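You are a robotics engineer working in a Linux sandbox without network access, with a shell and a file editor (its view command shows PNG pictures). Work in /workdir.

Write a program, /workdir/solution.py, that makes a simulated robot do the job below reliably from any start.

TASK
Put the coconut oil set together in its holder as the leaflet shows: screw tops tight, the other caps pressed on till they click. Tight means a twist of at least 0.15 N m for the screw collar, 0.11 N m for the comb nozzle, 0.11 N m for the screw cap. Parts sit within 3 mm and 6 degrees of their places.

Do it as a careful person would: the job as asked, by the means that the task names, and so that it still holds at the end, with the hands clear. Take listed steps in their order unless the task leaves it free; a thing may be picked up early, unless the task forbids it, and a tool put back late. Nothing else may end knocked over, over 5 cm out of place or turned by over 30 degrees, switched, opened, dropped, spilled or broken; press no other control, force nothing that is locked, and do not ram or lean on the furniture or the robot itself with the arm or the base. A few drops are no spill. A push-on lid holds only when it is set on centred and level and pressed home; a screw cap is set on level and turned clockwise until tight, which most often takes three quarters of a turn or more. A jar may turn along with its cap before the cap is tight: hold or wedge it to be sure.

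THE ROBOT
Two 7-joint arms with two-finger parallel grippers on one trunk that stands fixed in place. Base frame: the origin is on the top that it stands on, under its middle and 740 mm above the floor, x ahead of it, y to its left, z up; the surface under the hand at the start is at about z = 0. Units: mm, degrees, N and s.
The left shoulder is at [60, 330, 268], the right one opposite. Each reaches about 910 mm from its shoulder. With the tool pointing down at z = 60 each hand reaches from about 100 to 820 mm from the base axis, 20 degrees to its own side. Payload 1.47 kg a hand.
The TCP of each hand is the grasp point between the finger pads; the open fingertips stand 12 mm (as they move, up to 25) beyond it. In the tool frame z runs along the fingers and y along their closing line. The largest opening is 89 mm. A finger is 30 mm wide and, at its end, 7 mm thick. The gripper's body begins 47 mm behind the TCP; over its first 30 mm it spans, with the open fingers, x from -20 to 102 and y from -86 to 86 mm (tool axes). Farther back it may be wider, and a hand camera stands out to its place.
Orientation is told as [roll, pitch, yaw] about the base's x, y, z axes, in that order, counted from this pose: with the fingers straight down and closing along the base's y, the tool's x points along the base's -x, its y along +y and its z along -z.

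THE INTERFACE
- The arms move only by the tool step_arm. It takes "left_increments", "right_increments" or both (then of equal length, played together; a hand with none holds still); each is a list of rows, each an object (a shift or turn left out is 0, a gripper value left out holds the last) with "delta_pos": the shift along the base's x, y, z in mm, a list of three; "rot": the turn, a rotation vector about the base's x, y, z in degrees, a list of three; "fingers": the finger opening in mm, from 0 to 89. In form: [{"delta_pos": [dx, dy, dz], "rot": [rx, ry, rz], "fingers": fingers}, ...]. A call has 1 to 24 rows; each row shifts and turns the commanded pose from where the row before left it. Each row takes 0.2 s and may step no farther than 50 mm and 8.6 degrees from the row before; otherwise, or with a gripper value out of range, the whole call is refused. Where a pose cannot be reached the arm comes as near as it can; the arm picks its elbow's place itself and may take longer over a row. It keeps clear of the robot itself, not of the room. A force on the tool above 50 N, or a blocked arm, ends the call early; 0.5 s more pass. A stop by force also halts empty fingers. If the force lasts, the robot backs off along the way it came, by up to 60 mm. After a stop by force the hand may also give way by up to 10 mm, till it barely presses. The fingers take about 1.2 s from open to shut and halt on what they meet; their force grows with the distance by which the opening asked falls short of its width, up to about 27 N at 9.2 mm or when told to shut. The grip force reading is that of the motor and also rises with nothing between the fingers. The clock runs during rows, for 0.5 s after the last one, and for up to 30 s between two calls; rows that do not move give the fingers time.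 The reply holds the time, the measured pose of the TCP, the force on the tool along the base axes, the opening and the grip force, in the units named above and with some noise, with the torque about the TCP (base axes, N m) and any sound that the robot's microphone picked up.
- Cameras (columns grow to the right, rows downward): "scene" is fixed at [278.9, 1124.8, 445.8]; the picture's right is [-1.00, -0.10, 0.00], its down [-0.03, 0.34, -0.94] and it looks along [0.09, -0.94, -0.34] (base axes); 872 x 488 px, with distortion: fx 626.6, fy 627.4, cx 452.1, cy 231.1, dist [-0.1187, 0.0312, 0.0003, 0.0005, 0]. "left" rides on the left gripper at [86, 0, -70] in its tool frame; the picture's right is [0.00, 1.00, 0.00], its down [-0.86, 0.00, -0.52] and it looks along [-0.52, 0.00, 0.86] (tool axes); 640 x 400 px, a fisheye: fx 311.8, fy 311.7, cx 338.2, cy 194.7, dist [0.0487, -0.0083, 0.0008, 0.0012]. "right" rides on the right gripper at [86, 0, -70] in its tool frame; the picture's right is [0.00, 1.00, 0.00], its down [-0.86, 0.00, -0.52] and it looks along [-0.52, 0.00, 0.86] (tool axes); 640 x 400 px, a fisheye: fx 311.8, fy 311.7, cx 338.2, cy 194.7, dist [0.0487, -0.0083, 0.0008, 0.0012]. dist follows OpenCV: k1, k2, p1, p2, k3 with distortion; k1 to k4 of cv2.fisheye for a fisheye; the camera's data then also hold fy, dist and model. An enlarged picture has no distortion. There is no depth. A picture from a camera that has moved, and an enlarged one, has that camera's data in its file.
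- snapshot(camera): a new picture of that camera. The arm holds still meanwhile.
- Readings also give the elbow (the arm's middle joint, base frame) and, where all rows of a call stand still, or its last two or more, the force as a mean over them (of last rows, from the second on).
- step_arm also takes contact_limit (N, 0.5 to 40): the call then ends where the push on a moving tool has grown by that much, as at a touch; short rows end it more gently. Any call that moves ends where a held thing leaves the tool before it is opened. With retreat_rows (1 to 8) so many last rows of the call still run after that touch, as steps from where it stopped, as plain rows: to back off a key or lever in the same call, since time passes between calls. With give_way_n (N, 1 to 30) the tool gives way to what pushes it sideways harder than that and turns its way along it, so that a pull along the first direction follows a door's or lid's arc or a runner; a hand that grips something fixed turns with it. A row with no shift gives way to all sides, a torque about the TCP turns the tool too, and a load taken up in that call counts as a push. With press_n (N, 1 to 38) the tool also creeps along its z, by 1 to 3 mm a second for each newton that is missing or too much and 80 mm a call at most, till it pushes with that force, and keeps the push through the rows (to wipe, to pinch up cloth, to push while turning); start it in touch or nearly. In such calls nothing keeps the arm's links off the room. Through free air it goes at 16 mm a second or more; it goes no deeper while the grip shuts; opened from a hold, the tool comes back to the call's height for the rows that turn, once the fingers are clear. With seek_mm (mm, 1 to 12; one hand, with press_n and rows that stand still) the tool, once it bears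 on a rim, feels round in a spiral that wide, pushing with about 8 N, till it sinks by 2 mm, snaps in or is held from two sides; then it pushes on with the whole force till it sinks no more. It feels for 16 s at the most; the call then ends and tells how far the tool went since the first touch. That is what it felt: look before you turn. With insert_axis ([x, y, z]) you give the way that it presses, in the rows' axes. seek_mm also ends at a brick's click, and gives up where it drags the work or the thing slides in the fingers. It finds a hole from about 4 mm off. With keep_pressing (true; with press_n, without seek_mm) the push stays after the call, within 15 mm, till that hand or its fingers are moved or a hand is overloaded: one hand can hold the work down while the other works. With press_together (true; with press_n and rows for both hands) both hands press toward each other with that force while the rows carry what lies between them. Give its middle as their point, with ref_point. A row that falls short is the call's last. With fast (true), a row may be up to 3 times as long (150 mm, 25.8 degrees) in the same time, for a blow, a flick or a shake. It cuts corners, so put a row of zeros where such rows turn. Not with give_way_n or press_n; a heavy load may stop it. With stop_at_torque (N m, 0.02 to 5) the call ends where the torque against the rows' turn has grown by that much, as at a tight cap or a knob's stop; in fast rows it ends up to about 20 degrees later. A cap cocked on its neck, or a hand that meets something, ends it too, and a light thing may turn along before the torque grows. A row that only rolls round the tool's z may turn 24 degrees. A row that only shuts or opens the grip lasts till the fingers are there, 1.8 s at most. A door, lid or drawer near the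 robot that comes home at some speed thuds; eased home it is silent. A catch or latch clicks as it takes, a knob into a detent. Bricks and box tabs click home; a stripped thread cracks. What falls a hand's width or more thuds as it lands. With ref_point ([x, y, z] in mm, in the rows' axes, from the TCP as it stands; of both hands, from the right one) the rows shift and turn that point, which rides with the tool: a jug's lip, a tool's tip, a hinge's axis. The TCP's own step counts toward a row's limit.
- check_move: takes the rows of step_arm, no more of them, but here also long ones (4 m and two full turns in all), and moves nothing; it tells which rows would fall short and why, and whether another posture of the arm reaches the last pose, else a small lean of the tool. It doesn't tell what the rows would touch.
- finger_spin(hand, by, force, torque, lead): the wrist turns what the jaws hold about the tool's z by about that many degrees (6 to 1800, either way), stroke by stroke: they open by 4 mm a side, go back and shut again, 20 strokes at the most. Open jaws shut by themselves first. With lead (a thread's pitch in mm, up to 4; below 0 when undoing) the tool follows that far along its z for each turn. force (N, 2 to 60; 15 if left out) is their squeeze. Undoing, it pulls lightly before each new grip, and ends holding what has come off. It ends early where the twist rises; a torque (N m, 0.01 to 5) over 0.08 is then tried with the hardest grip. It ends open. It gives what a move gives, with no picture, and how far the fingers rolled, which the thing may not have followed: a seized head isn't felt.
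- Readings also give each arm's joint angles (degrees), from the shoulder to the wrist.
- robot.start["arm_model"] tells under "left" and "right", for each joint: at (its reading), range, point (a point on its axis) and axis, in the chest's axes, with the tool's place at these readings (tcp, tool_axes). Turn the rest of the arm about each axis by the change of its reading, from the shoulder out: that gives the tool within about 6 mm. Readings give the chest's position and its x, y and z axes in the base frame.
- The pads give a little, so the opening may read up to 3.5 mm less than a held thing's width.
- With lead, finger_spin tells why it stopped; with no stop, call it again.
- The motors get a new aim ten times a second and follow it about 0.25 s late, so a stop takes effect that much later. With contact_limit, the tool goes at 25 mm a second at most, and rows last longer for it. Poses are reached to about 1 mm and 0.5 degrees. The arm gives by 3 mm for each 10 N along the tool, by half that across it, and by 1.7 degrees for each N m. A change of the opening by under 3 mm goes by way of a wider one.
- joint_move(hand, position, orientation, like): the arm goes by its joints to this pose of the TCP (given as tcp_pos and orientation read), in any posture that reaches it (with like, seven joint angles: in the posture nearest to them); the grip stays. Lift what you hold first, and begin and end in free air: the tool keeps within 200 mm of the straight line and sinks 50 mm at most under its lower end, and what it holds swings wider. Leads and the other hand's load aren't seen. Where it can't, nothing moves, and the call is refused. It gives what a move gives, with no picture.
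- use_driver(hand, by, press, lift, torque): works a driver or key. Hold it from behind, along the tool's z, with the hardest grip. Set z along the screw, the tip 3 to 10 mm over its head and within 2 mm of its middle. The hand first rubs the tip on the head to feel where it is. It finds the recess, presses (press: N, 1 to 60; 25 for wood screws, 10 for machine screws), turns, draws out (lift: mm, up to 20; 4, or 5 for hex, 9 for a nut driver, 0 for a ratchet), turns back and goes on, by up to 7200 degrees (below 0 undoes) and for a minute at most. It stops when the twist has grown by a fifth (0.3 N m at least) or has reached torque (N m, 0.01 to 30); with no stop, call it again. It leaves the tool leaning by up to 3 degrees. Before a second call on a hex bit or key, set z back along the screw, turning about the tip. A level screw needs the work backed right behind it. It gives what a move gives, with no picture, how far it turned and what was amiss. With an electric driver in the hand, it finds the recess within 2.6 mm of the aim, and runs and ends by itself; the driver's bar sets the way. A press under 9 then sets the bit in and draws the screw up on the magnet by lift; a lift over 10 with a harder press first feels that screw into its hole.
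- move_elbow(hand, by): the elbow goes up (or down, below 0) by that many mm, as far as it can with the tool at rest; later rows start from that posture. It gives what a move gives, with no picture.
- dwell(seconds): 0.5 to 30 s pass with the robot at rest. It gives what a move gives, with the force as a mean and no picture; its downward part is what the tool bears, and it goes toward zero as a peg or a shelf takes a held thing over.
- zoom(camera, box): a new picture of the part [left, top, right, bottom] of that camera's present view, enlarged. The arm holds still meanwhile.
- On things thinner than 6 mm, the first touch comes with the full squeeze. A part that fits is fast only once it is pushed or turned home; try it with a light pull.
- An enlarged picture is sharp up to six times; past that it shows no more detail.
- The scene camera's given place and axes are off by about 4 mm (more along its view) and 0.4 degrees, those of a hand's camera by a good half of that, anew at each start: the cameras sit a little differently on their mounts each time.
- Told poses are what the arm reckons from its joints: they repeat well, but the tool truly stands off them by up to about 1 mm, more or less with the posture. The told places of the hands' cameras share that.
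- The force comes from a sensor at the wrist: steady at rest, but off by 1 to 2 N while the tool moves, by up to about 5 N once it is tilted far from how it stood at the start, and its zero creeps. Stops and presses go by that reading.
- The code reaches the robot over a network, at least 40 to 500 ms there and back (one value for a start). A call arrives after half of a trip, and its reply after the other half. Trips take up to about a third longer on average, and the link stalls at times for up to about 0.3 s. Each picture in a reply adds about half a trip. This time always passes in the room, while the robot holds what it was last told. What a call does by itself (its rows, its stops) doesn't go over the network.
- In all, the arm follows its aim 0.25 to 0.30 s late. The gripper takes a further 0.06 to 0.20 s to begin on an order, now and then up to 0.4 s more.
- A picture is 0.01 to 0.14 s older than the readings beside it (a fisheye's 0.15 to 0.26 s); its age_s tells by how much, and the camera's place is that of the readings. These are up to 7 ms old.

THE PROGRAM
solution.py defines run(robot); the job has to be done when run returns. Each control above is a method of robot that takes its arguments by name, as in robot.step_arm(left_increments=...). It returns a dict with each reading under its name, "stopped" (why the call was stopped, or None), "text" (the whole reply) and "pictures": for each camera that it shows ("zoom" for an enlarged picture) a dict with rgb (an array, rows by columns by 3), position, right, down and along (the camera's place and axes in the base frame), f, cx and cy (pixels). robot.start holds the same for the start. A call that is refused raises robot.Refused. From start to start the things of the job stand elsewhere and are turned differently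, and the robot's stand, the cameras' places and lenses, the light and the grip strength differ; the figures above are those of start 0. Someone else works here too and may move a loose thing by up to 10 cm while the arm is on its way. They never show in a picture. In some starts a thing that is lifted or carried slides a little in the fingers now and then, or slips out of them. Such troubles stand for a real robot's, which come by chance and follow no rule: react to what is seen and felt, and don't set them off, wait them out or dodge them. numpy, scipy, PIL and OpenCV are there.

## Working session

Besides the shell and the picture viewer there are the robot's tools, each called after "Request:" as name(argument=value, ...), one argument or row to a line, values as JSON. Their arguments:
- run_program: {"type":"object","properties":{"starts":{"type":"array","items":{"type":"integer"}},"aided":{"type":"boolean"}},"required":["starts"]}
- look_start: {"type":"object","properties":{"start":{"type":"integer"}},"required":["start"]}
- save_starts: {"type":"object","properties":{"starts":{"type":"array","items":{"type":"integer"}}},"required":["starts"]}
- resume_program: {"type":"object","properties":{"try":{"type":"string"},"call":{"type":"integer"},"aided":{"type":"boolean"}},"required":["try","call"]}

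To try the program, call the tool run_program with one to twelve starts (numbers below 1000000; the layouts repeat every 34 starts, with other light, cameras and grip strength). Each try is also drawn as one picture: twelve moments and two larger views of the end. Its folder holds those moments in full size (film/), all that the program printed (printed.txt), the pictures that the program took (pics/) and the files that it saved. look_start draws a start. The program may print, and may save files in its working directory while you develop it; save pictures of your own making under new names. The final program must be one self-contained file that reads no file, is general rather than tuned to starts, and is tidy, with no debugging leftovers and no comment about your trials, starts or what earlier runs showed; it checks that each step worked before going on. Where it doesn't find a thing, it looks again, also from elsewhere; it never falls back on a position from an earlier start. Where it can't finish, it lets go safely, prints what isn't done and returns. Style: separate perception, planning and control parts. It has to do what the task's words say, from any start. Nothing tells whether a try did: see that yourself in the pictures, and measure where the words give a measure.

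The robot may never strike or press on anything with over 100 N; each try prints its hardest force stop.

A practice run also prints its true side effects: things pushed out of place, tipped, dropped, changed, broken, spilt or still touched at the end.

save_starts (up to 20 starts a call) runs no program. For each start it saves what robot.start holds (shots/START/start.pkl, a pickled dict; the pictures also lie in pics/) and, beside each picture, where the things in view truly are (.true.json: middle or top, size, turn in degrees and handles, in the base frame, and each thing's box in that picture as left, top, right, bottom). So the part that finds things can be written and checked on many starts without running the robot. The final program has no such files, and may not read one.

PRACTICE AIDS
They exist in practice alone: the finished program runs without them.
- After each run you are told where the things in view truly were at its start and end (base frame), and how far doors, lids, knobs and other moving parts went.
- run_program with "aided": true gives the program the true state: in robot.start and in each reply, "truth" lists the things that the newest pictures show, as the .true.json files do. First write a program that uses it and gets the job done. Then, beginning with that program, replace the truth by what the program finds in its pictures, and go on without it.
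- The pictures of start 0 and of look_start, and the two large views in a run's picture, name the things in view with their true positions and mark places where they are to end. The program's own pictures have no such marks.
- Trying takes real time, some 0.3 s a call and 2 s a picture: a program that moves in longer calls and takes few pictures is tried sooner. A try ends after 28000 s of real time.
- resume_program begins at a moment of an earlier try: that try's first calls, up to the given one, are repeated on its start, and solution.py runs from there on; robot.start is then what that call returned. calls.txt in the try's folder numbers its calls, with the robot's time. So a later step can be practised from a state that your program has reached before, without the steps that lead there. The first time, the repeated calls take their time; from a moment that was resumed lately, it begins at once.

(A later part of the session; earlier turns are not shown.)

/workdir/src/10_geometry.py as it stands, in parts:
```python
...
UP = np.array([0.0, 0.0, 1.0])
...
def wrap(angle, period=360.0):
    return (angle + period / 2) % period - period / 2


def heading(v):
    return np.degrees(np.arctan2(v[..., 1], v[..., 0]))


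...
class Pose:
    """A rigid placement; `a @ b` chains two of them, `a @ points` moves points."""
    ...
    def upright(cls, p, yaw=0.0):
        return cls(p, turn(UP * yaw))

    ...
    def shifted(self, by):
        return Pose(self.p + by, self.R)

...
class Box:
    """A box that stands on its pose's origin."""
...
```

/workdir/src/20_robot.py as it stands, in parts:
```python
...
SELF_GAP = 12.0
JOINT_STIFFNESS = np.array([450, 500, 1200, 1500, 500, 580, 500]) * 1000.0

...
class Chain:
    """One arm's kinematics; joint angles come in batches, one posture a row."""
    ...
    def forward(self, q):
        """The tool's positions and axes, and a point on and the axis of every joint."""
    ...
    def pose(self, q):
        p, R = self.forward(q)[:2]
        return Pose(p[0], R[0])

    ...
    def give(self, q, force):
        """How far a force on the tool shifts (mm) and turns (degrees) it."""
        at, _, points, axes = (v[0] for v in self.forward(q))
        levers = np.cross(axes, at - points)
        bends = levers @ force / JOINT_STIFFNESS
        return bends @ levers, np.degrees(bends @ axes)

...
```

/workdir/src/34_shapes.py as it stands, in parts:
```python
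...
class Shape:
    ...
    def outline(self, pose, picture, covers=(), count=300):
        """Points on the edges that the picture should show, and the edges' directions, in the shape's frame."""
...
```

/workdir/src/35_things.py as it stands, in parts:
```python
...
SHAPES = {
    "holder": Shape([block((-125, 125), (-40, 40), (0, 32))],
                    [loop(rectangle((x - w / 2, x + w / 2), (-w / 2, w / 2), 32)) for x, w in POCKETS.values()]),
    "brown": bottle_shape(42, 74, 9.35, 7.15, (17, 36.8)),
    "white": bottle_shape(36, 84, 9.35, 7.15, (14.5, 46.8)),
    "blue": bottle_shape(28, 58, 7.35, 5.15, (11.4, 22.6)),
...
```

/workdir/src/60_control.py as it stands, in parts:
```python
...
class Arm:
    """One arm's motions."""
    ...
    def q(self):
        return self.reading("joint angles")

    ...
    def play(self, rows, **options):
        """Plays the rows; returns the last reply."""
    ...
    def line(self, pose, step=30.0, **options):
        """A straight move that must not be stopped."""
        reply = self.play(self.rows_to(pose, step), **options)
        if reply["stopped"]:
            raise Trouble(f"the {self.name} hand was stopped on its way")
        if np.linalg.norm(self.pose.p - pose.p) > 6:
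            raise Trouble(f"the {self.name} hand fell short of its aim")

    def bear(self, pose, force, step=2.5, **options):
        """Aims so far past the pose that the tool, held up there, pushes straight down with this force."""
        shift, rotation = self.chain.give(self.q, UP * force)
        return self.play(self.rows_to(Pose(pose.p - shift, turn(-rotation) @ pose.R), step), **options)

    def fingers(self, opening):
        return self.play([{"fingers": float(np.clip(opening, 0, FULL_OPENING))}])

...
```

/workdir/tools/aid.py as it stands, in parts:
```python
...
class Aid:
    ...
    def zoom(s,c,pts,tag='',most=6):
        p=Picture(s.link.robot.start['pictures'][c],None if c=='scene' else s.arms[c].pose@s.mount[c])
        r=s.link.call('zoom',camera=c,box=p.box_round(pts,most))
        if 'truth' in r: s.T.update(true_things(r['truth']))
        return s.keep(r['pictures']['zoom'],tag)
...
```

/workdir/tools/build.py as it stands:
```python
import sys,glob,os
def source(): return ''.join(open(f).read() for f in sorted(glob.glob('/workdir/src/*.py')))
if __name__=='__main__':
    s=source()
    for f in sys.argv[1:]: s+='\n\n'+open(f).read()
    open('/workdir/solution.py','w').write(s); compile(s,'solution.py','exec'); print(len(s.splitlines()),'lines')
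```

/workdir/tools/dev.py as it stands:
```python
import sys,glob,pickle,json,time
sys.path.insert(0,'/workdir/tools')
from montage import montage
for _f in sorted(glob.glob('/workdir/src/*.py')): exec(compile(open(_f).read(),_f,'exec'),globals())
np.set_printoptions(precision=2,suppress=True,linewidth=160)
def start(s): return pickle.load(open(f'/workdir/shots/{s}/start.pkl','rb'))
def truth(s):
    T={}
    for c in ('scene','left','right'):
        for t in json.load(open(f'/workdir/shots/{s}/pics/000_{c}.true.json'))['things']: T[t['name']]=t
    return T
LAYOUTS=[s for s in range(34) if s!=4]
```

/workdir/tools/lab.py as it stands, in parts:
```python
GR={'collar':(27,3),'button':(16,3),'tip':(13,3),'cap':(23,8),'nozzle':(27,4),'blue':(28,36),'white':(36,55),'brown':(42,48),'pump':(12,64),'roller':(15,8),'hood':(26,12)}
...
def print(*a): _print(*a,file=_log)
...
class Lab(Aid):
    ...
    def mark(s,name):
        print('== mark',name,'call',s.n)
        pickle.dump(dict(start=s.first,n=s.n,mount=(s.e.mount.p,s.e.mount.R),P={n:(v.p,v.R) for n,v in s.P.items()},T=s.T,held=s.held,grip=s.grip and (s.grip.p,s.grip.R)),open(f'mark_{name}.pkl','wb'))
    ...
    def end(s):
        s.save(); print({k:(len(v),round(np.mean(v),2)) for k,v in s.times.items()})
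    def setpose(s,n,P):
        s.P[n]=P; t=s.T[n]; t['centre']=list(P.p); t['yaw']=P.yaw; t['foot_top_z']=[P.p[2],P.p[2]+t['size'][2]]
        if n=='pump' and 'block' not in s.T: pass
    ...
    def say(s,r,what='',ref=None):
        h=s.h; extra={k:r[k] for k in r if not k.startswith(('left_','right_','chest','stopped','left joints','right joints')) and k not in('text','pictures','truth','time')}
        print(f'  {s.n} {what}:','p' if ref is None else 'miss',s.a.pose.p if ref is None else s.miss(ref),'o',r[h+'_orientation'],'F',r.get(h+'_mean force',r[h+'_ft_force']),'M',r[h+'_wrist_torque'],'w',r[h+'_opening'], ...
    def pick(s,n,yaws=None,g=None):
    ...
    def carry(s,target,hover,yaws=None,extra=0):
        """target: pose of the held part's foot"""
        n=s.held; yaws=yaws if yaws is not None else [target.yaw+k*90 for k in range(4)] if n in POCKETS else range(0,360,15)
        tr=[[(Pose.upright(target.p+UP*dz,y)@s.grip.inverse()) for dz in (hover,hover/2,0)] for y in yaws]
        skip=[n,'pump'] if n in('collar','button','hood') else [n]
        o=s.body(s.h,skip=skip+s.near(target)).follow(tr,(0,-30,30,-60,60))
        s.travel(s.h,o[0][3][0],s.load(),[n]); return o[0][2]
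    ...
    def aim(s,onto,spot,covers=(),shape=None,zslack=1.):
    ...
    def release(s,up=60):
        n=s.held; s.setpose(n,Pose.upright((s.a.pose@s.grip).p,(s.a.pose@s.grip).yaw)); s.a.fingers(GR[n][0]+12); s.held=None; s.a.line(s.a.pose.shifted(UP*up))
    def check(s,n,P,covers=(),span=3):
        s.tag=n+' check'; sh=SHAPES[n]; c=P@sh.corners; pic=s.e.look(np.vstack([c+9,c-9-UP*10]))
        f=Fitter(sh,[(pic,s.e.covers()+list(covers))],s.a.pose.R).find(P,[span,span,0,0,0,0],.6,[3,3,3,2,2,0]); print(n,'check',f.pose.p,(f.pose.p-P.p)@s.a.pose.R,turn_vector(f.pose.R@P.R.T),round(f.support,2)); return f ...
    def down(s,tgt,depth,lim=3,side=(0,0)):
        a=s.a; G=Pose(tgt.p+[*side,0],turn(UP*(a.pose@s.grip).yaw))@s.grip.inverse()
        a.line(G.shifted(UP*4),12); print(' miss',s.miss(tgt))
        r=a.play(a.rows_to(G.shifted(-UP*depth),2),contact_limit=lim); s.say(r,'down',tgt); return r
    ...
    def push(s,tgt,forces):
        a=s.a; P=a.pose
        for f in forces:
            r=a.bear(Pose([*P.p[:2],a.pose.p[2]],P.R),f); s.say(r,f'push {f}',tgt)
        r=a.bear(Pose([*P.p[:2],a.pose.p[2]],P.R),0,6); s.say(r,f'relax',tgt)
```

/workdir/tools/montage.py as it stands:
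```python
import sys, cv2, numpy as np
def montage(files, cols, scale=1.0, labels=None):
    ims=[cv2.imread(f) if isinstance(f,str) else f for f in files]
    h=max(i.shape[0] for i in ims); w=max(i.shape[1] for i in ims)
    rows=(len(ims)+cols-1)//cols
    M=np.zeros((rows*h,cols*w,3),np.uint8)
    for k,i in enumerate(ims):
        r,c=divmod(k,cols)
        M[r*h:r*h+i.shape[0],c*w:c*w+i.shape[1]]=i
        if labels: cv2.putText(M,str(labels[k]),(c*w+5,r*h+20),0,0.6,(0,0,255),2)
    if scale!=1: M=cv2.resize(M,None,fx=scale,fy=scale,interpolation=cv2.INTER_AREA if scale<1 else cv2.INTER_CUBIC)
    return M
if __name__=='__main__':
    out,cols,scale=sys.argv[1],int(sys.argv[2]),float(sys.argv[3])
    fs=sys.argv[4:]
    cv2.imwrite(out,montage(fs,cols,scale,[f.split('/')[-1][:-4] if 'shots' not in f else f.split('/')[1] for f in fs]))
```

```bash
cd /workdir; python3 - <<'E'
s=open('src/20_robot.py').read()
s=s.replace("np.array([450, 500, 1200, 1500, 500, 580, 500]) * 1000.0","np.array([550, 1200, 1000, 800, 500, 800, 500]) * 1000.0\nTOOL_SOFTNESS = np.array([0.15, 0.15, 0.3])")
s=s.replace('''        at, _, points, axes = (v[0] for v in self.forward(q))''','''        at, R, points, axes = (v[0] for v in self.forward(q))''')
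s=s.replace("return bends @ levers, np.degrees(bends @ axes)","return bends @ levers + R @ (force @ R * TOOL_SOFTNESS), np.degrees(bends @ axes)")
open('src/20_robot.py','w').write(s)
s=open('tools/lab.py').read()
s+='''    def screw(s,tgt,goal,most=288):
        a=s.a; w=GR[s.held][0]; M=lambda r:r[s.h+'_wrist_torque'][2]; sg=np.sign(a.chain.forward(a.q)[3][0,6,2]); total=0
        r=a.bear(a.pose,4); s.say(r,'bear',tgt)
        for stroke in range(6):
            n=int(min(sg*a.q[6]+150,most)/12); y0=sg*a.q[6]
            r=a.play([{'rot':[0,0,-24],'delta_pos':[0,0,-.2]}]*(n//2)+[{'rot':[0,0,-12],'delta_pos':[0,0,-.1]}]*(n%2),stop_at_torque=.08); total+=y0-sg*a.q[6]; s.say(r,f'stroke {total:.0f}',tgt)
            if r['stopped']: break
            a.bear(a.pose,0); a.fingers(w+10); back=most if most==180 else 150-sg*a.q[6]; k=int(np.ceil(back/24)); a.play([{'rot':[0,0,back/k]}]*k); r=a.fingers(0); s.say(r,'regrip',tgt)
        for k in range(10):
            r=a.play([{'rot':[0,0,-5]}]); s.say(r,'tighten',tgt)
            if M(r)>goal: break
        r=a.play([{'rot':[0,0,2]}]); s.say(r,'ease',tgt)
'''
s=s.replace("s.a.fingers(GR[n][0]+12); s.held=None; s.a.line(s.a.pose.shifted(UP*up))","s.a.fingers(GR[n][0]+12); s.held=None; s.a.line(s.a.aim.shifted(UP*up))")
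open('tools/lab.py','w').write(s)
E
cat > tools/exp.py <<'E'
def top(L,n): return L.P[n]@Pose([0,0,SHAPES[n].corners[:,2].max()])
def cov(L,*ns): return [(SHAPES[n],L.P[n]) for n in ns]
def run(robot):
    L=Lab(robot,'/workdir/runs/018_start0/mark_turned.pkl'); a=L.a; L.n=204
    try:
        L.release(45); L.check('cap',L.P['cap']); L.mark('cap')
        L.P['pump']=Pose([*L.P['pump'].p[:2],38])
        L.pick('collar'); az=heading(L.P['brown'].p-a.chain.shoulder); L.carry(top(L,'brown'),34,[az+140+wrap((a.pose@L.grip).yaw-a.pose.yaw)])
        L.aim('brown',top(L,'brown').p,cov(L,'holder','pump'),zslack=0); tgt=top(L,'brown')
        a.line(a.aim.shifted(-UP*15),contact_limit=3); L.down(tgt,16); L.mark('collaron'); L.screw(tgt,.25); L.release(50); L.P['collar']=L.check('collar',L.P['collar']); L.mark('collar')
        L.pick('nozzle'); az=heading(L.P['white'].p-a.chain.shoulder); L.carry(top(L,'white'),20,[az+100+wrap((a.pose@L.grip).yaw-a.pose.yaw)])
        L.aim('white',top(L,'white').p,cov(L,'holder','collar','pump','cap'),zslack=0); tgt=top(L,'white')
        L.down(tgt,16); L.mark('nozzleon'); L.screw(tgt,.2,180); L.release(85); L.P['nozzle']=L.check('nozzle',L.P['nozzle']); L.mark('nozzle')
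    except Exception: print(traceback.format_exc())
    finally: L.end()
E
python3 tools/build.py tools/aid.py tools/lab.py tools/exp.py; tail -1 runs/019_start0/calls.txt
```

```text
1115 lines
204 276.1 s step_arm
```

Request:
resume_program(
  try="runs/019_start0",
  call=204,
  aided=true,
)

```text
start 0: the program ran to its end; ended at 419 s after 84 calls; force stops 0; side effects: none; picture: runs/020_start0/film.png
truly, at the start (base frame, mm): marble bottle holder middle [350.0, 353.0, 16.0], turned -78.0 degrees; brown square bottle middle [632.0, 436.0, 44.0], turned -8.0 degrees; white square bottle middle [549.0, 400.0, 49.0], turned -24.0 degrees; blue square bottle middle [715.0, 381.0, 36.0], turned -52.0 degrees; pump middle [231.0, 40.0, 50.0], turned -135.0 degrees; screw collar middle [479.0, 229.0, 10.0], turned 60.0 degrees; pump button middle [82.0, -117.0, 8.0], turned -97.0 degrees; pump hood middle [174.0, -106.0, 17.0], turned -167.0 degrees; comb nozzle middle [239.0, 120.0, 36.0], turned -149.0 degrees; tip cap middle [523.0, 298.0, 8.0], turned 78.0 degrees; roller ball insert middle [456.0, 84.0, 10.0], turned -85.0 degrees; screw cap middle [328.0, 186.0, 15.0], turned 116.0 degrees; leaflet middle [528.0, -46.0, 133.0], turned -132.0 degrees
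truly, at the end (base frame, mm): marble bottle holder middle [351.0, 353.0, 16.0], turned -78.0 degrees; brown square bottle middle [334.0, 433.0, 52.0], turned 11.0 degrees; white square bottle middle [351.0, 353.0, 57.0], turned 11.0 degrees; blue square bottle middle [366.0, 277.0, 44.0], turned -171.0 degrees; pump middle [334.0, 433.0, 79.0], turned -19.0 degrees; screw collar middle [334.0, 433.0, 95.0], turned 44.0 degrees; pump button middle [82.0, -117.0, 8.0], turned -97.0 degrees; pump hood middle [174.0, -106.0, 17.0], turned -167.0 degrees; comb nozzle middle [352.0, 349.0, 131.0], turned -75.0 degrees; tip cap middle [523.0, 298.0, 8.0], turned 78.0 degrees; screw cap middle [366.0, 277.0, 83.0], turned -60.0 degrees; leaflet middle [528.0, -46.0, 133.0], turned -132.0 degrees
```

```bash
cd /workdir; cut -c1-200 runs/020_start0/log.txt
```

```text
cap check [366.22 276.75  69.8 ] [ 0.19  0.26 -2.84] [ 0.18 -1.41  0.01] 0.75
== mark cap call 207
collar hover [ 0.09 -0.31  0.  ] 0.79
  213 grip: p [479.2 229.   28.3] o [0.0, 0.0, 165.0] F [-0.21, -0.39, -0.23] M [0.03, -0.02, 0.01] w 26.0 26.6  
collar in hand [-0.38 -0.02  0.19] [-0.01 -0.03 -0.  ] 0.82 224
brown target [-1.51  1.14  0.  ] 0.46 0.68 225
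 miss [-0.39 -0.54  3.6 ]
  219 down: miss [-0.04  0.24  1.01] o [-0.1, -0.1, -19.5] F [0.2, -0.3, 0.1] M [0.03, 0.0, 0.01] w 26.0 27.0  row 4 (left hand): the force on the tool changed by as much as was asked; the c
== mark collaron call 219
  220 bear: miss [-0.01  0.43  1.01] o [0.1, -0.1, -19.6] F [0.1, -1.1, 3.7] M [0.02, 0.0, 0.01] w 26.0 26.8  
  221 stroke 249: miss [0.36 1.4  0.81] o [-0.2, -0.3, 64.7] F [0.0, -0.6, 7.7] M [0.09, 0.0, 0.03] w 26.0 26.2  
  225 regrip: miss [0.66 0.74 0.41] o [0.1, -0.3, -25.2] F [-0.03, -0.17, -0.2] M [0.01, 0.01, 0.01] w 26.0 27.6  
  226 stroke 488: miss [-0.09  1.33 -1.39] o [-0.3, -0.1, 71.0] F [-0.1, -0.4, -0.3] M [-0.01, 0.02, 0.01] w 26.0 27.3  
  230 regrip: miss [-0.11  0.31 -1.19] o [-0.3, -0.1, -24.7] F [-0.14, -0.59, 0.18] M [0.02, -0.01, 0.0] w 26.5 26.9  
  231 stroke 727: miss [-0.15  0.7  -3.29] o [-0.2, 0.0, 71.3] F [-0.3, -0.5, 0.0] M [0.03, -0.04, 0.01] w 26.5 26.7  
  235 regrip: miss [-0.06  0.2  -2.79] o [-0.1, -0.1, -24.1] F [-0.21, -0.49, 0.25] M [0.03, -0.01, 0.01] w 26.9 26.8  
  236 stroke 966: miss [-0.45  0.73 -5.3 ] o [0.0, 0.0, 72.0] F [0.0, -0.3, 0.7] M [0.04, -0.03, -0.02] w 26.9 26.9  
  240 regrip: miss [-0.56  0.34 -5.  ] o [-0.2, 0.3, -23.9] F [-0.01, -0.33, 0.02] M [0.02, 0.01, 0.01] w 26.9 27.0  
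  241 stroke 1150: miss [-1.38  0.12 -6.7 ] o [0.2, 0.1, 135.3] F [-1.1, 0.6, 0.7] M [0.06, 0.08, -0.01] w 26.0 26.5  row 10 (left hand): the torque grew by the amount asked; the commanded pose is 
  242 tighten: miss [-1.22  0.19 -6.8 ] o [0.1, 0.1, 130.4] F [-0.8, -0.3, 0.2] M [0.05, -0.03, 0.04] w 26.0 26.7  
  243 tighten: miss [-1.29  0.21 -6.8 ] o [0.1, 0.1, 125.3] F [-0.6, 0.2, 0.0] M [0.03, -0.03, 0.11] w 26.0 27.1  
  244 tighten: miss [-1.37  0.43 -6.9 ] o [0.1, 0.1, 120.6] F [-0.2, 0.1, 0.1] M [0.06, 0.01, 0.16] w 26.0 26.8  
  245 tighten: miss [-1.06  0.1  -6.9 ] o [0.1, 0.0, 115.7] F [0.1, -0.2, 0.3] M [0.0, -0.02, 0.32] w 26.5 26.9  
  246 ease: miss [-1.14  0.05 -6.9 ] o [0.1, 0.1, 117.0] F [-0.1, -0.7, 0.1] M [0.04, 0.0, -0.01] w 26.5 26.9  
collar check [333.66 434.1   84.27] [-0.31  0.08  4.84] [ 0.11  0.11 -0.  ] 0.68
== mark collar call 249
nozzle hover [-0.29 -0.29  0.  ] 0.83
  255 grip: p [241.9 122.1  28.9] o [0.0, 0.1, -149.1] F [-0.08, -0.2, 0.01] M [0.02, 0.0, 0.01] w 26.9 27.0  
nozzle in hand [ 0.37  0.03 -0.36] [-0.24  0.07  0.  ] 0.75 254
white target [-1.02  1.91  0.  ] -0.07 0.68 234
 miss [-0.06  0.02  3.56]
  261 down: miss [-0.42  0.25 -4.64] o [-0.1, 0.1, -75.5] F [-0.2, -0.5, 0.3] M [0.07, 0.0, 0.01] w 26.9 26.5  row 6 (left hand): the force on the tool changed by as much as was asked; the c
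== mark nozzleon call 261
  262 bear: miss [-0.42  0.15 -4.64] o [-0.1, 0.1, -75.5] F [-0.3, -0.4, 3.5] M [0.05, 0.06, 0.01] w 26.9 27.1  
  263 stroke 162: miss [-0.14  0.3  -6.14] o [-0.2, 0.0, 104.5] F [-1.9, 0.7, 4.9] M [0.14, 0.13, 0.03] w 26.9 27.0  
  267 regrip: miss [ 0.13 -0.17 -6.64] o [-0.3, -0.3, -75.7] F [-0.27, -0.38, 0.4] M [0.06, -0.03, 0.01] w 26.9 26.8  
  268 stroke 324: miss [-0.16 -0.43 -7.94] o [0.0, -0.2, 104.3] F [-2.6, -0.2, 0.6] M [0.03, 0.24, 0.04] w 26.9 27.0  
  272 regrip: miss [ 0.43 -0.82 -7.94] o [0.1, -0.3, -75.7] F [0.01, -0.54, 0.13] M [0.1, 0.0, 0.01] w 26.9 27.4  
  273 stroke 485: miss [-0.29 -0.31 -9.04] o [-0.2, -0.4, 104.2] F [-0.9, -0.1, 0.2] M [0.03, 0.15, 0.01] w 26.9 26.7  
  277 regrip: miss [ 0.32 -1.42 -9.04] o [-0.4, -0.6, -75.7] F [0.26, -0.41, -0.22] M [0.05, 0.02, 0.01] w 26.9 27.2  
  278 stroke 636: miss [ 0.38 -0.54 -9.94] o [-0.3, -0.5, 115.9] F [-0.6, 0.0, 0.8] M [0.1, 0.0, -0.11] w 26.9 26.9  row 8 (left hand): the torque grew by the amount asked; the commanded pose is n
  279 tighten: miss [ 0.28 -0.41 -9.94] o [-0.2, -0.4, 111.6] F [-0.4, -0.4, 0.1] M [0.05, 0.03, 0.14] w 26.9 26.9  
  280 tighten: miss [  0.3   -0.21 -10.04] o [-0.2, -0.4, 106.4] F [-0.3, 0.1, 0.0] M [0.04, 0.02, 0.18] w 26.9 26.8  
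  281 tighten: miss [  0.17  -0.12 -10.14] o [-0.1, -0.4, 101.5] F [-0.3, -0.4, -0.1] M [0.08, -0.01, 0.18] w 26.5 26.7  
  282 tighten: miss [  0.2    0.04 -10.14] o [-0.1, -0.3, 96.7] F [-0.7, -0.2, -0.1] M [0.06, -0.04, 0.18] w 26.9 26.9  
  283 tighten: miss [  0.17   0.18 -10.24] o [0.0, -0.2, 91.8] F [-0.5, 0.0, -0.1] M [0.05, 0.0, 0.18] w 26.9 27.3  
  284 tighten: miss [  0.13  -0.62 -10.44] o [-0.1, -0.4, 86.8] F [-0.9, 1.0, 0.0] M [0.08, -0.05, 0.31] w 26.9 26.7  
  285 ease: miss [  0.48  -0.72 -10.44] o [-0.4, -0.4, 88.4] F [-1.1, -0.8, 0.1] M [0.09, 0.03, 0.02] w 26.9 27.3  
nozzle check [350.8  353.78  95.29] [-1.91  0.93  0.28] [0.13 0.04 0.  ] 0.67
== mark nozzle call 288
{'step_arm': (72, np.float64(1.61)), 'zoom': (7, np.float64(1.08)), 'joint_move': (5, np.float64(2.0))}
```

```bash
cd /workdir; cat > tools/exp.py <<'E'
def top(L,n): return L.P[n]@Pose([0,0,SHAPES[n].corners[:,2].max()])
def cov(L,*ns): return [(SHAPES[n],L.P[n]) for n in ns]
def atz(L,n,z): L.setpose(n,Pose.upright([*L.P[n].p[:2],z],L.P[n].yaw))
def run(robot):
    L=Lab(robot,'/workdir/runs/020_start0/mark_nozzle.pkl'); a=L.a
    try:
        atz(L,'nozzle',95); atz(L,'collar',84.5); L.P['pump']=Pose([*L.P['collar'].p[:2],37.7]); atz(L,'cap',68.5)
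        L.pick('tip'); L.carry(top(L,'nozzle'),16)
        L.aim('nozzle',top(L,'nozzle').p,cov(L,'holder'),zslack=0); tgt=top(L,'nozzle')
        L.down(tgt,14,2); L.push(tgt,(3,6,9,12,16,20)); L.release(30); L.P['tip']=L.check('tip',L.P['tip']); L.mark('tip')
        L.pick('button'); L.carry(top(L,'pump'),16)
        L.aim('pump',top(L,'pump').p,cov(L,'collar','brown'),zslack=0); tgt=top(L,'pump')
        L.down(tgt,14,2); L.push(tgt,(3,6,9,12,16,20)); L.release(30); L.P['button']=L.check('button',L.P['button']); L.mark('button')
        L.pick('hood'); L.carry(top(L,'collar'),40)
        L.aim('collar',top(L,'collar').p,cov(L,'button','pump','brown'),zslack=0); tgt=top(L,'collar'); a.line(a.aim.shifted(-UP*10))
        L.down(tgt,14,2); L.push(tgt,(3,6,9,12,16,20)); L.release(40); L.P['hood']=L.check('hood',L.P['hood']); L.mark('hood')
        L.tag='end'; c=L.P['holder'].p; L.zoom('scene',Box(L.P['holder'],(250,80,180)).outline())
    except Exception: print(traceback.format_exc())
    finally: L.end()
E
python3 tools/build.py tools/aid.py tools/lab.py tools/exp.py
```

```text
1119 lines
```

Request:
resume_program(
  try="runs/020_start0",
  call=288,
  aided=true,
)

```text
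start 0: the program ran to its end; ended at 520 s after 73 calls; force stops 0; side effects: none; picture: runs/021_start0/film.png
truly, at the start (base frame, mm): marble bottle holder middle [350.0, 353.0, 16.0], turned -78.0 degrees; brown square bottle middle [632.0, 436.0, 44.0], turned -8.0 degrees; white square bottle middle [549.0, 400.0, 49.0], turned -24.0 degrees; blue square bottle middle [715.0, 381.0, 36.0], turned -52.0 degrees; pump middle [231.0, 40.0, 50.0], turned -135.0 degrees; screw collar middle [479.0, 229.0, 10.0], turned 60.0 degrees; pump button middle [82.0, -117.0, 8.0], turned -97.0 degrees; pump hood middle [174.0, -106.0, 17.0], turned -167.0 degrees; comb nozzle middle [239.0, 120.0, 36.0], turned -149.0 degrees; tip cap middle [523.0, 298.0, 8.0], turned 78.0 degrees; roller ball insert middle [456.0, 84.0, 10.0], turned -85.0 degrees; screw cap middle [328.0, 186.0, 15.0], turned 116.0 degrees; leaflet middle [528.0, -46.0, 133.0], turned -132.0 degrees
truly, at the end (base frame, mm): marble bottle holder middle [351.0, 353.0, 16.0], turned -78.0 degrees; brown square bottle middle [334.0, 433.0, 52.0], turned 11.0 degrees; white square bottle middle [351.0, 353.0, 57.0], turned 11.0 degrees; blue square bottle middle [366.0, 277.0, 44.0], turned -171.0 degrees; pump middle [334.0, 433.0, 79.0], turned -19.0 degrees; screw collar middle [334.0, 433.0, 95.0], turned 44.0 degrees; pump hood middle [334.0, 433.0, 117.0], turned -30.0 degrees; comb nozzle middle [352.0, 349.0, 131.0], turned -75.0 degrees; tip cap middle [351.0, 353.0, 165.0], turned 83.0 degrees; screw cap middle [366.0, 277.0, 83.0], turned -60.0 degrees
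```

```bash
cd /workdir; cut -c1-200 runs/021_start0/log.txt; ls runs/021_start0/pics | tail -3
```

```text
tip hover [-0.41 -0.53  0.  ] 0.88
  295 grip: p [522.1 298.6  28. ] o [0.2, 0.0, 179.9] F [-0.11, -0.84, 0.13] M [0.11, 0.0, 0.0] w 12.9 26.8  
tip in hand [-1.27 -0.03  1.45] [ 0.05  0.97 -0.  ] 0.89 224
nozzle target [-0.6   0.72 -0.  ] 0.0 0.66 269
 miss [0.09 0.37 3.76]
  301 down: miss [ 0.34  0.28 -9.84] o [0.3, -0.9, -168.2] F [-0.4, -0.4, 0.3] M [0.04, -0.04, 0.0] w 12.9 27.2  row 9 (left hand): the force on the tool changed by as much as was asked; the c
  302 push 3: miss [  0.09   0.19 -10.04] o [0.3, -0.8, -168.2] F [-0.6, -0.8, 3.3] M [0.1, -0.02, 0.0] w 12.9 27.0  
  303 push 6: miss [  0.29   0.17 -10.14] o [0.3, -1.0, -168.2] F [-1.1, -0.6, 7.3] M [0.07, -0.02, 0.01] w 12.9 26.8  
  304 push 9: miss [ -0.16   0.08 -10.34] o [0.3, -0.9, -168.2] F [-1.0, -0.8, 8.6] M [0.09, -0.01, 0.0] w 12.9 26.2  
  305 push 12: miss [ -0.86   0.18 -11.34] o [0.3, -0.9, -168.2] F [-0.7, -1.0, 10.6] M [0.13, -0.06, 0.01] w 12.9 26.9 {'heard': 'snap'} 
  306 push 16: miss [  0.03  -0.09 -11.34] o [0.2, -1.1, -168.2] F [-2.2, -0.9, 17.8] M [0.1, 0.02, 0.01] w 12.9 26.7  
  307 push 20: miss [ -0.66  -0.32 -12.84] o [0.3, -0.9, -168.2] F [-0.9, -0.4, 17.7] M [0.08, -0.03, 0.01] w 12.9 27.0  
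  308 relax: miss [ -0.77  -0.2  -13.34] o [0.2, -1.1, -168.1] F [-0.7, -0.7, 0.6] M [0.11, -0.08, 0.02] w 12.9 27.0  
tip check [351.09 353.03 158.29] [ 1.46  0.05 -4.64] [-0.7   3.19 -0.01] 0.94
== mark tip call 311
button hover [ 0.21 -0.2   0.  ] 0.91
  318 grip: p [  82.1 -117.    28.3] o [0.2, -0.1, 89.8] F [-0.27, -0.45, 0.05] M [0.06, -0.01, 0.01] w 16.1 26.3  
button in hand [-1.72 -0.08  1.37] [-0.02  2.2  -0.  ] 0.9 276
pump target [-1.47  0.34 -0.  ] 0.0 0.51 83
 miss [-0.21 -0.09  3.61]
  325 down: miss [ 0.62  0.05 -6.4 ] o [0.2, -2.1, -128.3] F [-0.7, -1.0, 1.1] M [0.08, -0.06, 0.01] w 16.1 27.0  row 8 (left hand): the force on the tool changed by as much as was asked; the c
  326 push 3: miss [ 0.05 -0.01 -7.  ] o [0.2, -2.0, -128.3] F [-0.8, -1.6, 3.9] M [0.08, -0.02, 0.01] w 16.1 26.9  
  327 push 6: miss [ 0.11  0.17 -7.29] o [0.0, -2.2, -128.3] F [-1.1, -2.5, 7.5] M [0.08, -0.01, 0.02] w 16.1 26.9  
  328 push 9: miss [-0.33 -0.11 -7.88] o [0.3, -2.4, -128.3] F [-0.3, -2.1, 8.2] M [0.11, -0.06, 0.01] w 16.1 26.9 {'heard': 'snap'} 
  329 push 12: miss [-0.3  -0.37 -7.89] o [0.3, -2.3, -128.2] F [-0.8, -1.8, 13.2] M [0.16, 0.01, 0.01] w 16.1 27.5  
  330 push 16: miss [-0.23 -0.36 -7.99] o [0.4, -2.2, -128.2] F [-0.9, -2.0, 16.8] M [0.14, 0.02, 0.01] w 16.1 27.0  
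  331 push 20: miss [-0.25 -0.26 -8.69] o [0.1, -2.2, -128.2] F [-0.1, -2.7, 19.4] M [0.12, -0.01, 0.03] w 16.1 27.3  
  332 relax: miss [-0.18 -0.3  -8.59] o [0.1, -2.3, -128.2] F [-1.0, -1.5, 2.8] M [0.13, -0.03, 0.01] w 16.1 26.7  
button check [333.16 432.74 113.92] [ 0.37  0.07 -1.83] [-1.74  1.41  0.  ] 0.91
== mark button call 335
hood hover [-0.52 -0.49  0.  ] 0.8
  343 grip: p [ 175.  -105.    37.3] o [0.0, 0.1, 105.0] F [-0.25, -0.94, 0.21] M [0.15, -0.05, 0.02] w 26.5 27.1  
hood in hand [ 0.17 -0.04 -0.33] [ 0.04 -0.01  0.  ] 0.86 319
collar target [-0.57  1.    0.  ] 0.0 0.67 196
 miss [-0.12  0.06  4.33]
  351 down: miss [ 0.19  0.13 -4.37] o [-0.1, 0.1, -117.9] F [-0.5, -0.8, 0.9] M [0.11, 0.01, 0.01] w 26.5 26.7  row 6 (left hand): the force on the tool changed by as much as was asked; the c
  352 push 3: miss [ 0.04  0.13 -4.57] o [0.1, 0.2, -117.9] F [-0.2, -1.1, 3.9] M [0.08, -0.01, 0.01] w 26.5 26.7  
  353 push 6: miss [ 0.24  0.07 -4.56] o [0.0, 0.4, -117.8] F [-0.6, 0.3, 5.9] M [0.14, 0.04, 0.01] w 26.5 27.1  
  354 push 9: miss [ 0.31 -0.03 -4.67] o [0.1, 0.1, -117.9] F [-0.4, 0.0, 9.1] M [0.18, 0.06, 0.02] w 26.5 26.8  
  355 push 12: miss [-0.02  0.16 -5.47] o [0.0, 0.2, -117.9] F [-0.8, 0.4, 10.9] M [0.18, 0.03, 0.01] w 26.5 26.7 {'heard': 'snap'} 
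  356 push 16: miss [-0.03  0.29 -5.47] o [0.1, 0.3, -117.9] F [-0.7, -1.2, 16.6] M [0.11, 0.08, 0.02] w 26.5 26.9  
  357 push 20: miss [ 0.14  0.23 -5.57] o [0.1, 0.2, -117.9] F [-0.7, 0.5, 19.6] M [0.21, 0.04, 0.01] w 26.5 27.1  
  358 relax: miss [ 0.01  0.22 -5.47] o [0.0, 0.3, -117.8] F [-0.1, -0.4, 0.5] M [0.09, -0.03, 0.01] w 26.5 26.9  
hood check [335.18 434.39 100.9 ] [ 1.34  0.3  -0.86] [ 1.56 -1.    0.  ] 0.91
== mark hood call 361
Traceback (most recent call last):
  File "solution.py", line 1117, in run
    L.tag='end'; c=L.P['holder'].p; L.zoom('scene',Box(L.P['holder'],(250,80,180)).outline())
                                    ~~~~~~^^^^^^^^^^^^^^^^^^^^^^^^^^^^^^^^^^^^^^^^^^^^^^^^^^^
  File "solution.py", line 987, in zoom
    p=Picture(s.link.robot.start['pictures'][c],None if c=='scene' else s.arms[c].pose@s.mount[c])
              ~~~~~~~~~~~~~~~~~~~~~~~~~~~~~~^^^
KeyError: 'scene'

{'step_arm': (49, np.float64(2.94)), 'joint_move': (15, np.float64(3.64)), 'zoom': (9, np.float64(1.69))}
401_zoom.png
414_zoom.json
414_zoom.png
```

```bash
cd /workdir
python3 - <<'E'
import sys; sys.path.insert(0,'tools')
from dev import *
ims=[cv2.resize(start(s)['pictures']['scene']['rgb'][:,:,::-1],(388,217),interpolation=cv2.INTER_AREA) for s in LAYOUTS]
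cv2.imwrite('view/a.png',montage(ims,5,1,LAYOUTS))
E
```

```text
(no output)
```

View /workdir/view/a.png

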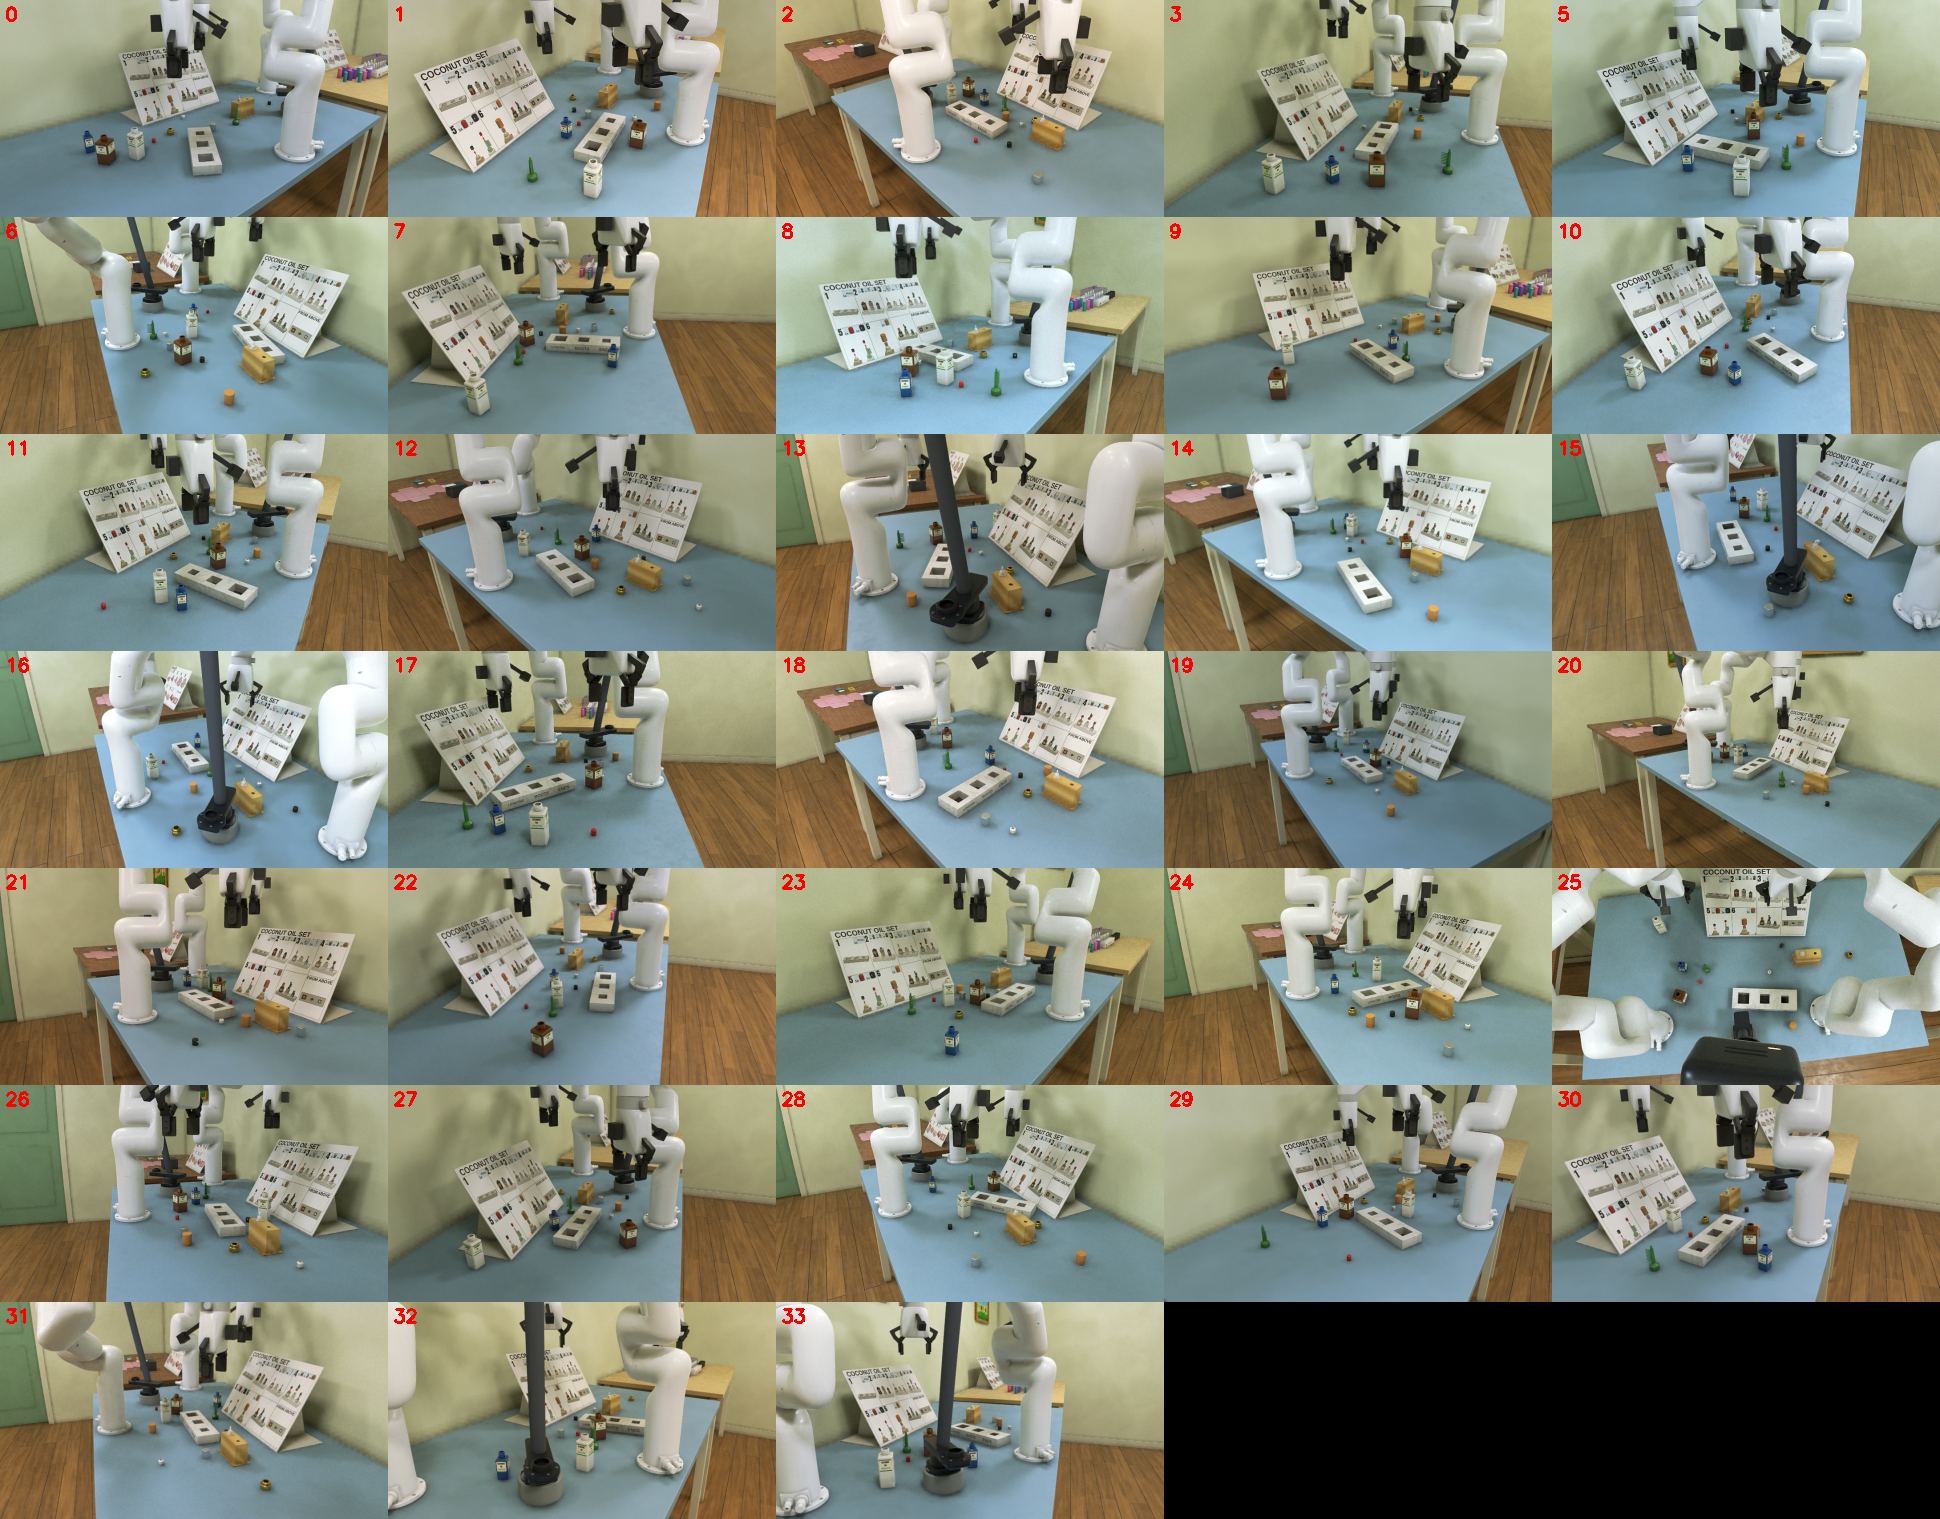

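```bash
cd /workdir; cat > tools/tab.py <<'E'
import sys; sys.path.insert(0,'/workdir/tools')
from dev import *
def chroma(rgb):
    l=np.log(cv2.GaussianBlur(rgb.astype(np.float32),(0,0),.8)+6); return np.dstack([l[...,2]-l[...,0],l[...,1]-(l[...,0]+l[...,2])/2,l.mean(2)])
for s in LAYOUTS[::2]:
    st=start(s); o=[]
    for c in ('scene','left','right'):
        ch=chroma(st['pictures'][c]['rgb']); m=(ch[...,0]>.12)&(ch[...,2]>3.8)
        v=ch[m]; o.append(f"{m.mean():.2f} {np.percentile(v[:,0],[5,50,95])} {np.percentile(v[:,1],[5,50,95])} {np.exp(np.median(v[:,2])):.0f}")
    print(s,' | '.join(o))
ims=[cv2.resize(start(s)['pictures'][c]['rgb'][:,:,::-1],(320,200),interpolation=cv2.INTER_AREA) for s in LAYOUTS[:15] for c in('left','right')]
cv2.imwrite('view/a.png',montage(ims,6,1,np.repeat(LAYOUTS[:15],2)))
E
python3 tools/tab.py
```

```text
0 0.34 [0.21 0.29 0.36] [0.04 0.07 0.09] 127 | 0.50 [0.2  0.26 0.31] [0.04 0.06 0.09] 149 | 0.42 [0.17 0.27 0.32] [0.03 0.06 0.1 ] 155
2 0.23 [0.12 0.16 0.2 ] [0.03 0.06 0.08] 153 | 0.38 [0.16 0.23 0.27] [0.04 0.08 0.12] 143 | 0.44 [0.16 0.21 0.24] [0.02 0.06 0.09] 147
5 0.28 [0.2  0.35 0.4 ] [0.05 0.09 0.12] 138 | 0.55 [0.29 0.38 0.42] [0.06 0.07 0.1 ] 153 | 0.28 [0.23 0.35 0.39] [0.05 0.07 0.11] 146
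7 0.28 [0.16 0.21 0.27] [0.05 0.09 0.11] 129 | 0.48 [0.21 0.27 0.32] [0.05 0.08 0.11] 148 | 0.40 [0.24 0.35 0.38] [0.06 0.1  0.13] 148
9 0.34 [0.15 0.19 0.24] [0.07 0.1  0.11] 131 | 0.15 [0.12 0.14 0.16] [0.02 0.04 0.06] 175 | 0.10 [0.12 0.13 0.17] [0.03 0.07 0.09] 141
11 0.32 [0.21 0.27 0.33] [0.05 0.09 0.11] 136 | 0.51 [0.13 0.17 0.21] [0.02 0.04 0.07] 161 | 0.27 [0.16 0.23 0.28] [0.03 0.07 0.1 ] 126
13 0.22 [0.14 0.18 0.23] [0.03 0.08 0.09] 118 | 0.59 [0.21 0.27 0.32] [0.03 0.07 0.09] 159 | 0.30 [0.14 0.19 0.25] [0.02 0.06 0.09] 131
15 0.35 [0.14 0.39 0.44] [0.01 0.06 0.09] 134 | 0.57 [0.23 0.31 0.35] [0.04 0.06 0.09] 147 | 0.41 [0.23 0.33 0.37] [0.03 0.06 0.1 ] 149
17 0.28 [0.18 0.23 0.28] [0.04 0.09 0.11] 124 | 0.50 [0.18 0.23 0.28] [0.04 0.08 0.1 ] 137 | 0.32 [0.17 0.22 0.27] [0.05 0.08 0.1 ] 129
19 0.26 [0.23 0.34 0.41] [0.05 0.08 0.1 ] 122 | 0.38 [0.18 0.25 0.3 ] [0.03 0.07 0.1 ] 109 | 0.48 [0.26 0.31 0.36] [0.03 0.07 0.09] 143
21 0.20 [0.13 0.16 0.23] [0.04 0.07 0.08] 130 | 0.34 [0.18 0.26 0.31] [0.03 0.08 0.11] 144 | 0.45 [0.2  0.26 0.31] [0.04 0.07 0.09] 134
23 0.29 [0.15 0.2  0.26] [0.08 0.11 0.13] 125 | 0.50 [0.14 0.17 0.23] [0.05 0.1  0.12] 140 | 0.06 [0.12 0.14 0.17] [0.03 0.05 0.09] 170
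25 0.41 [0.19 0.25 0.31] [0.05 0.09 0.12] 142 | 0.39 [0.16 0.2  0.24] [0.07 0.09 0.11] 125 | 0.09 [0.12 0.13 0.15] [0.04 0.05 0.07] 142
27 0.24 [0.14 0.19 0.23] [0.06 0.09 0.11] 111 | 0.48 [0.15 0.2  0.26] [0.04 0.08 0.1 ] 123 | 0.01 [0.12 0.13 0.52] [-0.03  0.03  0.05] 160
29 0.33 [0.19 0.26 0.31] [0.04 0.07 0.09] 134 | 0.47 [0.19 0.25 0.28] [0.02 0.05 0.08] 171 | 0.25 [0.17 0.26 0.29] [0.04 0.06 0.11] 139
31 0.29 [0.16 0.22 0.27] [0.04 0.06 0.09] 141 | 0.29 [0.15 0.21 0.25] [0.03 0.08 0.11] 135 | 0.52 [0.28 0.34 0.37] [0.04 0.07 0.1 ] 129
33 0.20 [0.16 0.24 0.3 ] [0.03 0.07 0.09] 137 | 0.42 [0.19 0.26 0.3 ] [0.04 0.07 0.11] 139 | 0.46 [0.21 0.26 0.29] [0.03 0.06 0.08] 137Traceback (most recent call last):
  File "/workdir/tools/tab.py", line 12, in <module>
    cv2.imwrite('view/a.png',montage(ims,6,1,np.repeat(LAYOUTS[:15],2)))
                             ~~~~~~~^^^^^^^^^^^^^^^^^^^^^^^^^^^^^^^^^^^
  File "/workdir/tools/montage.py", line 10, in montage
    if labels: cv2.putText(M,str(labels[k]),(c*w+5,r*h+20),0,0.6,(0,0,255),2)
       ^^^^^^
ValueError: The truth value of an array with more than one element is ambiguous. Use a.any() or a.all()
```

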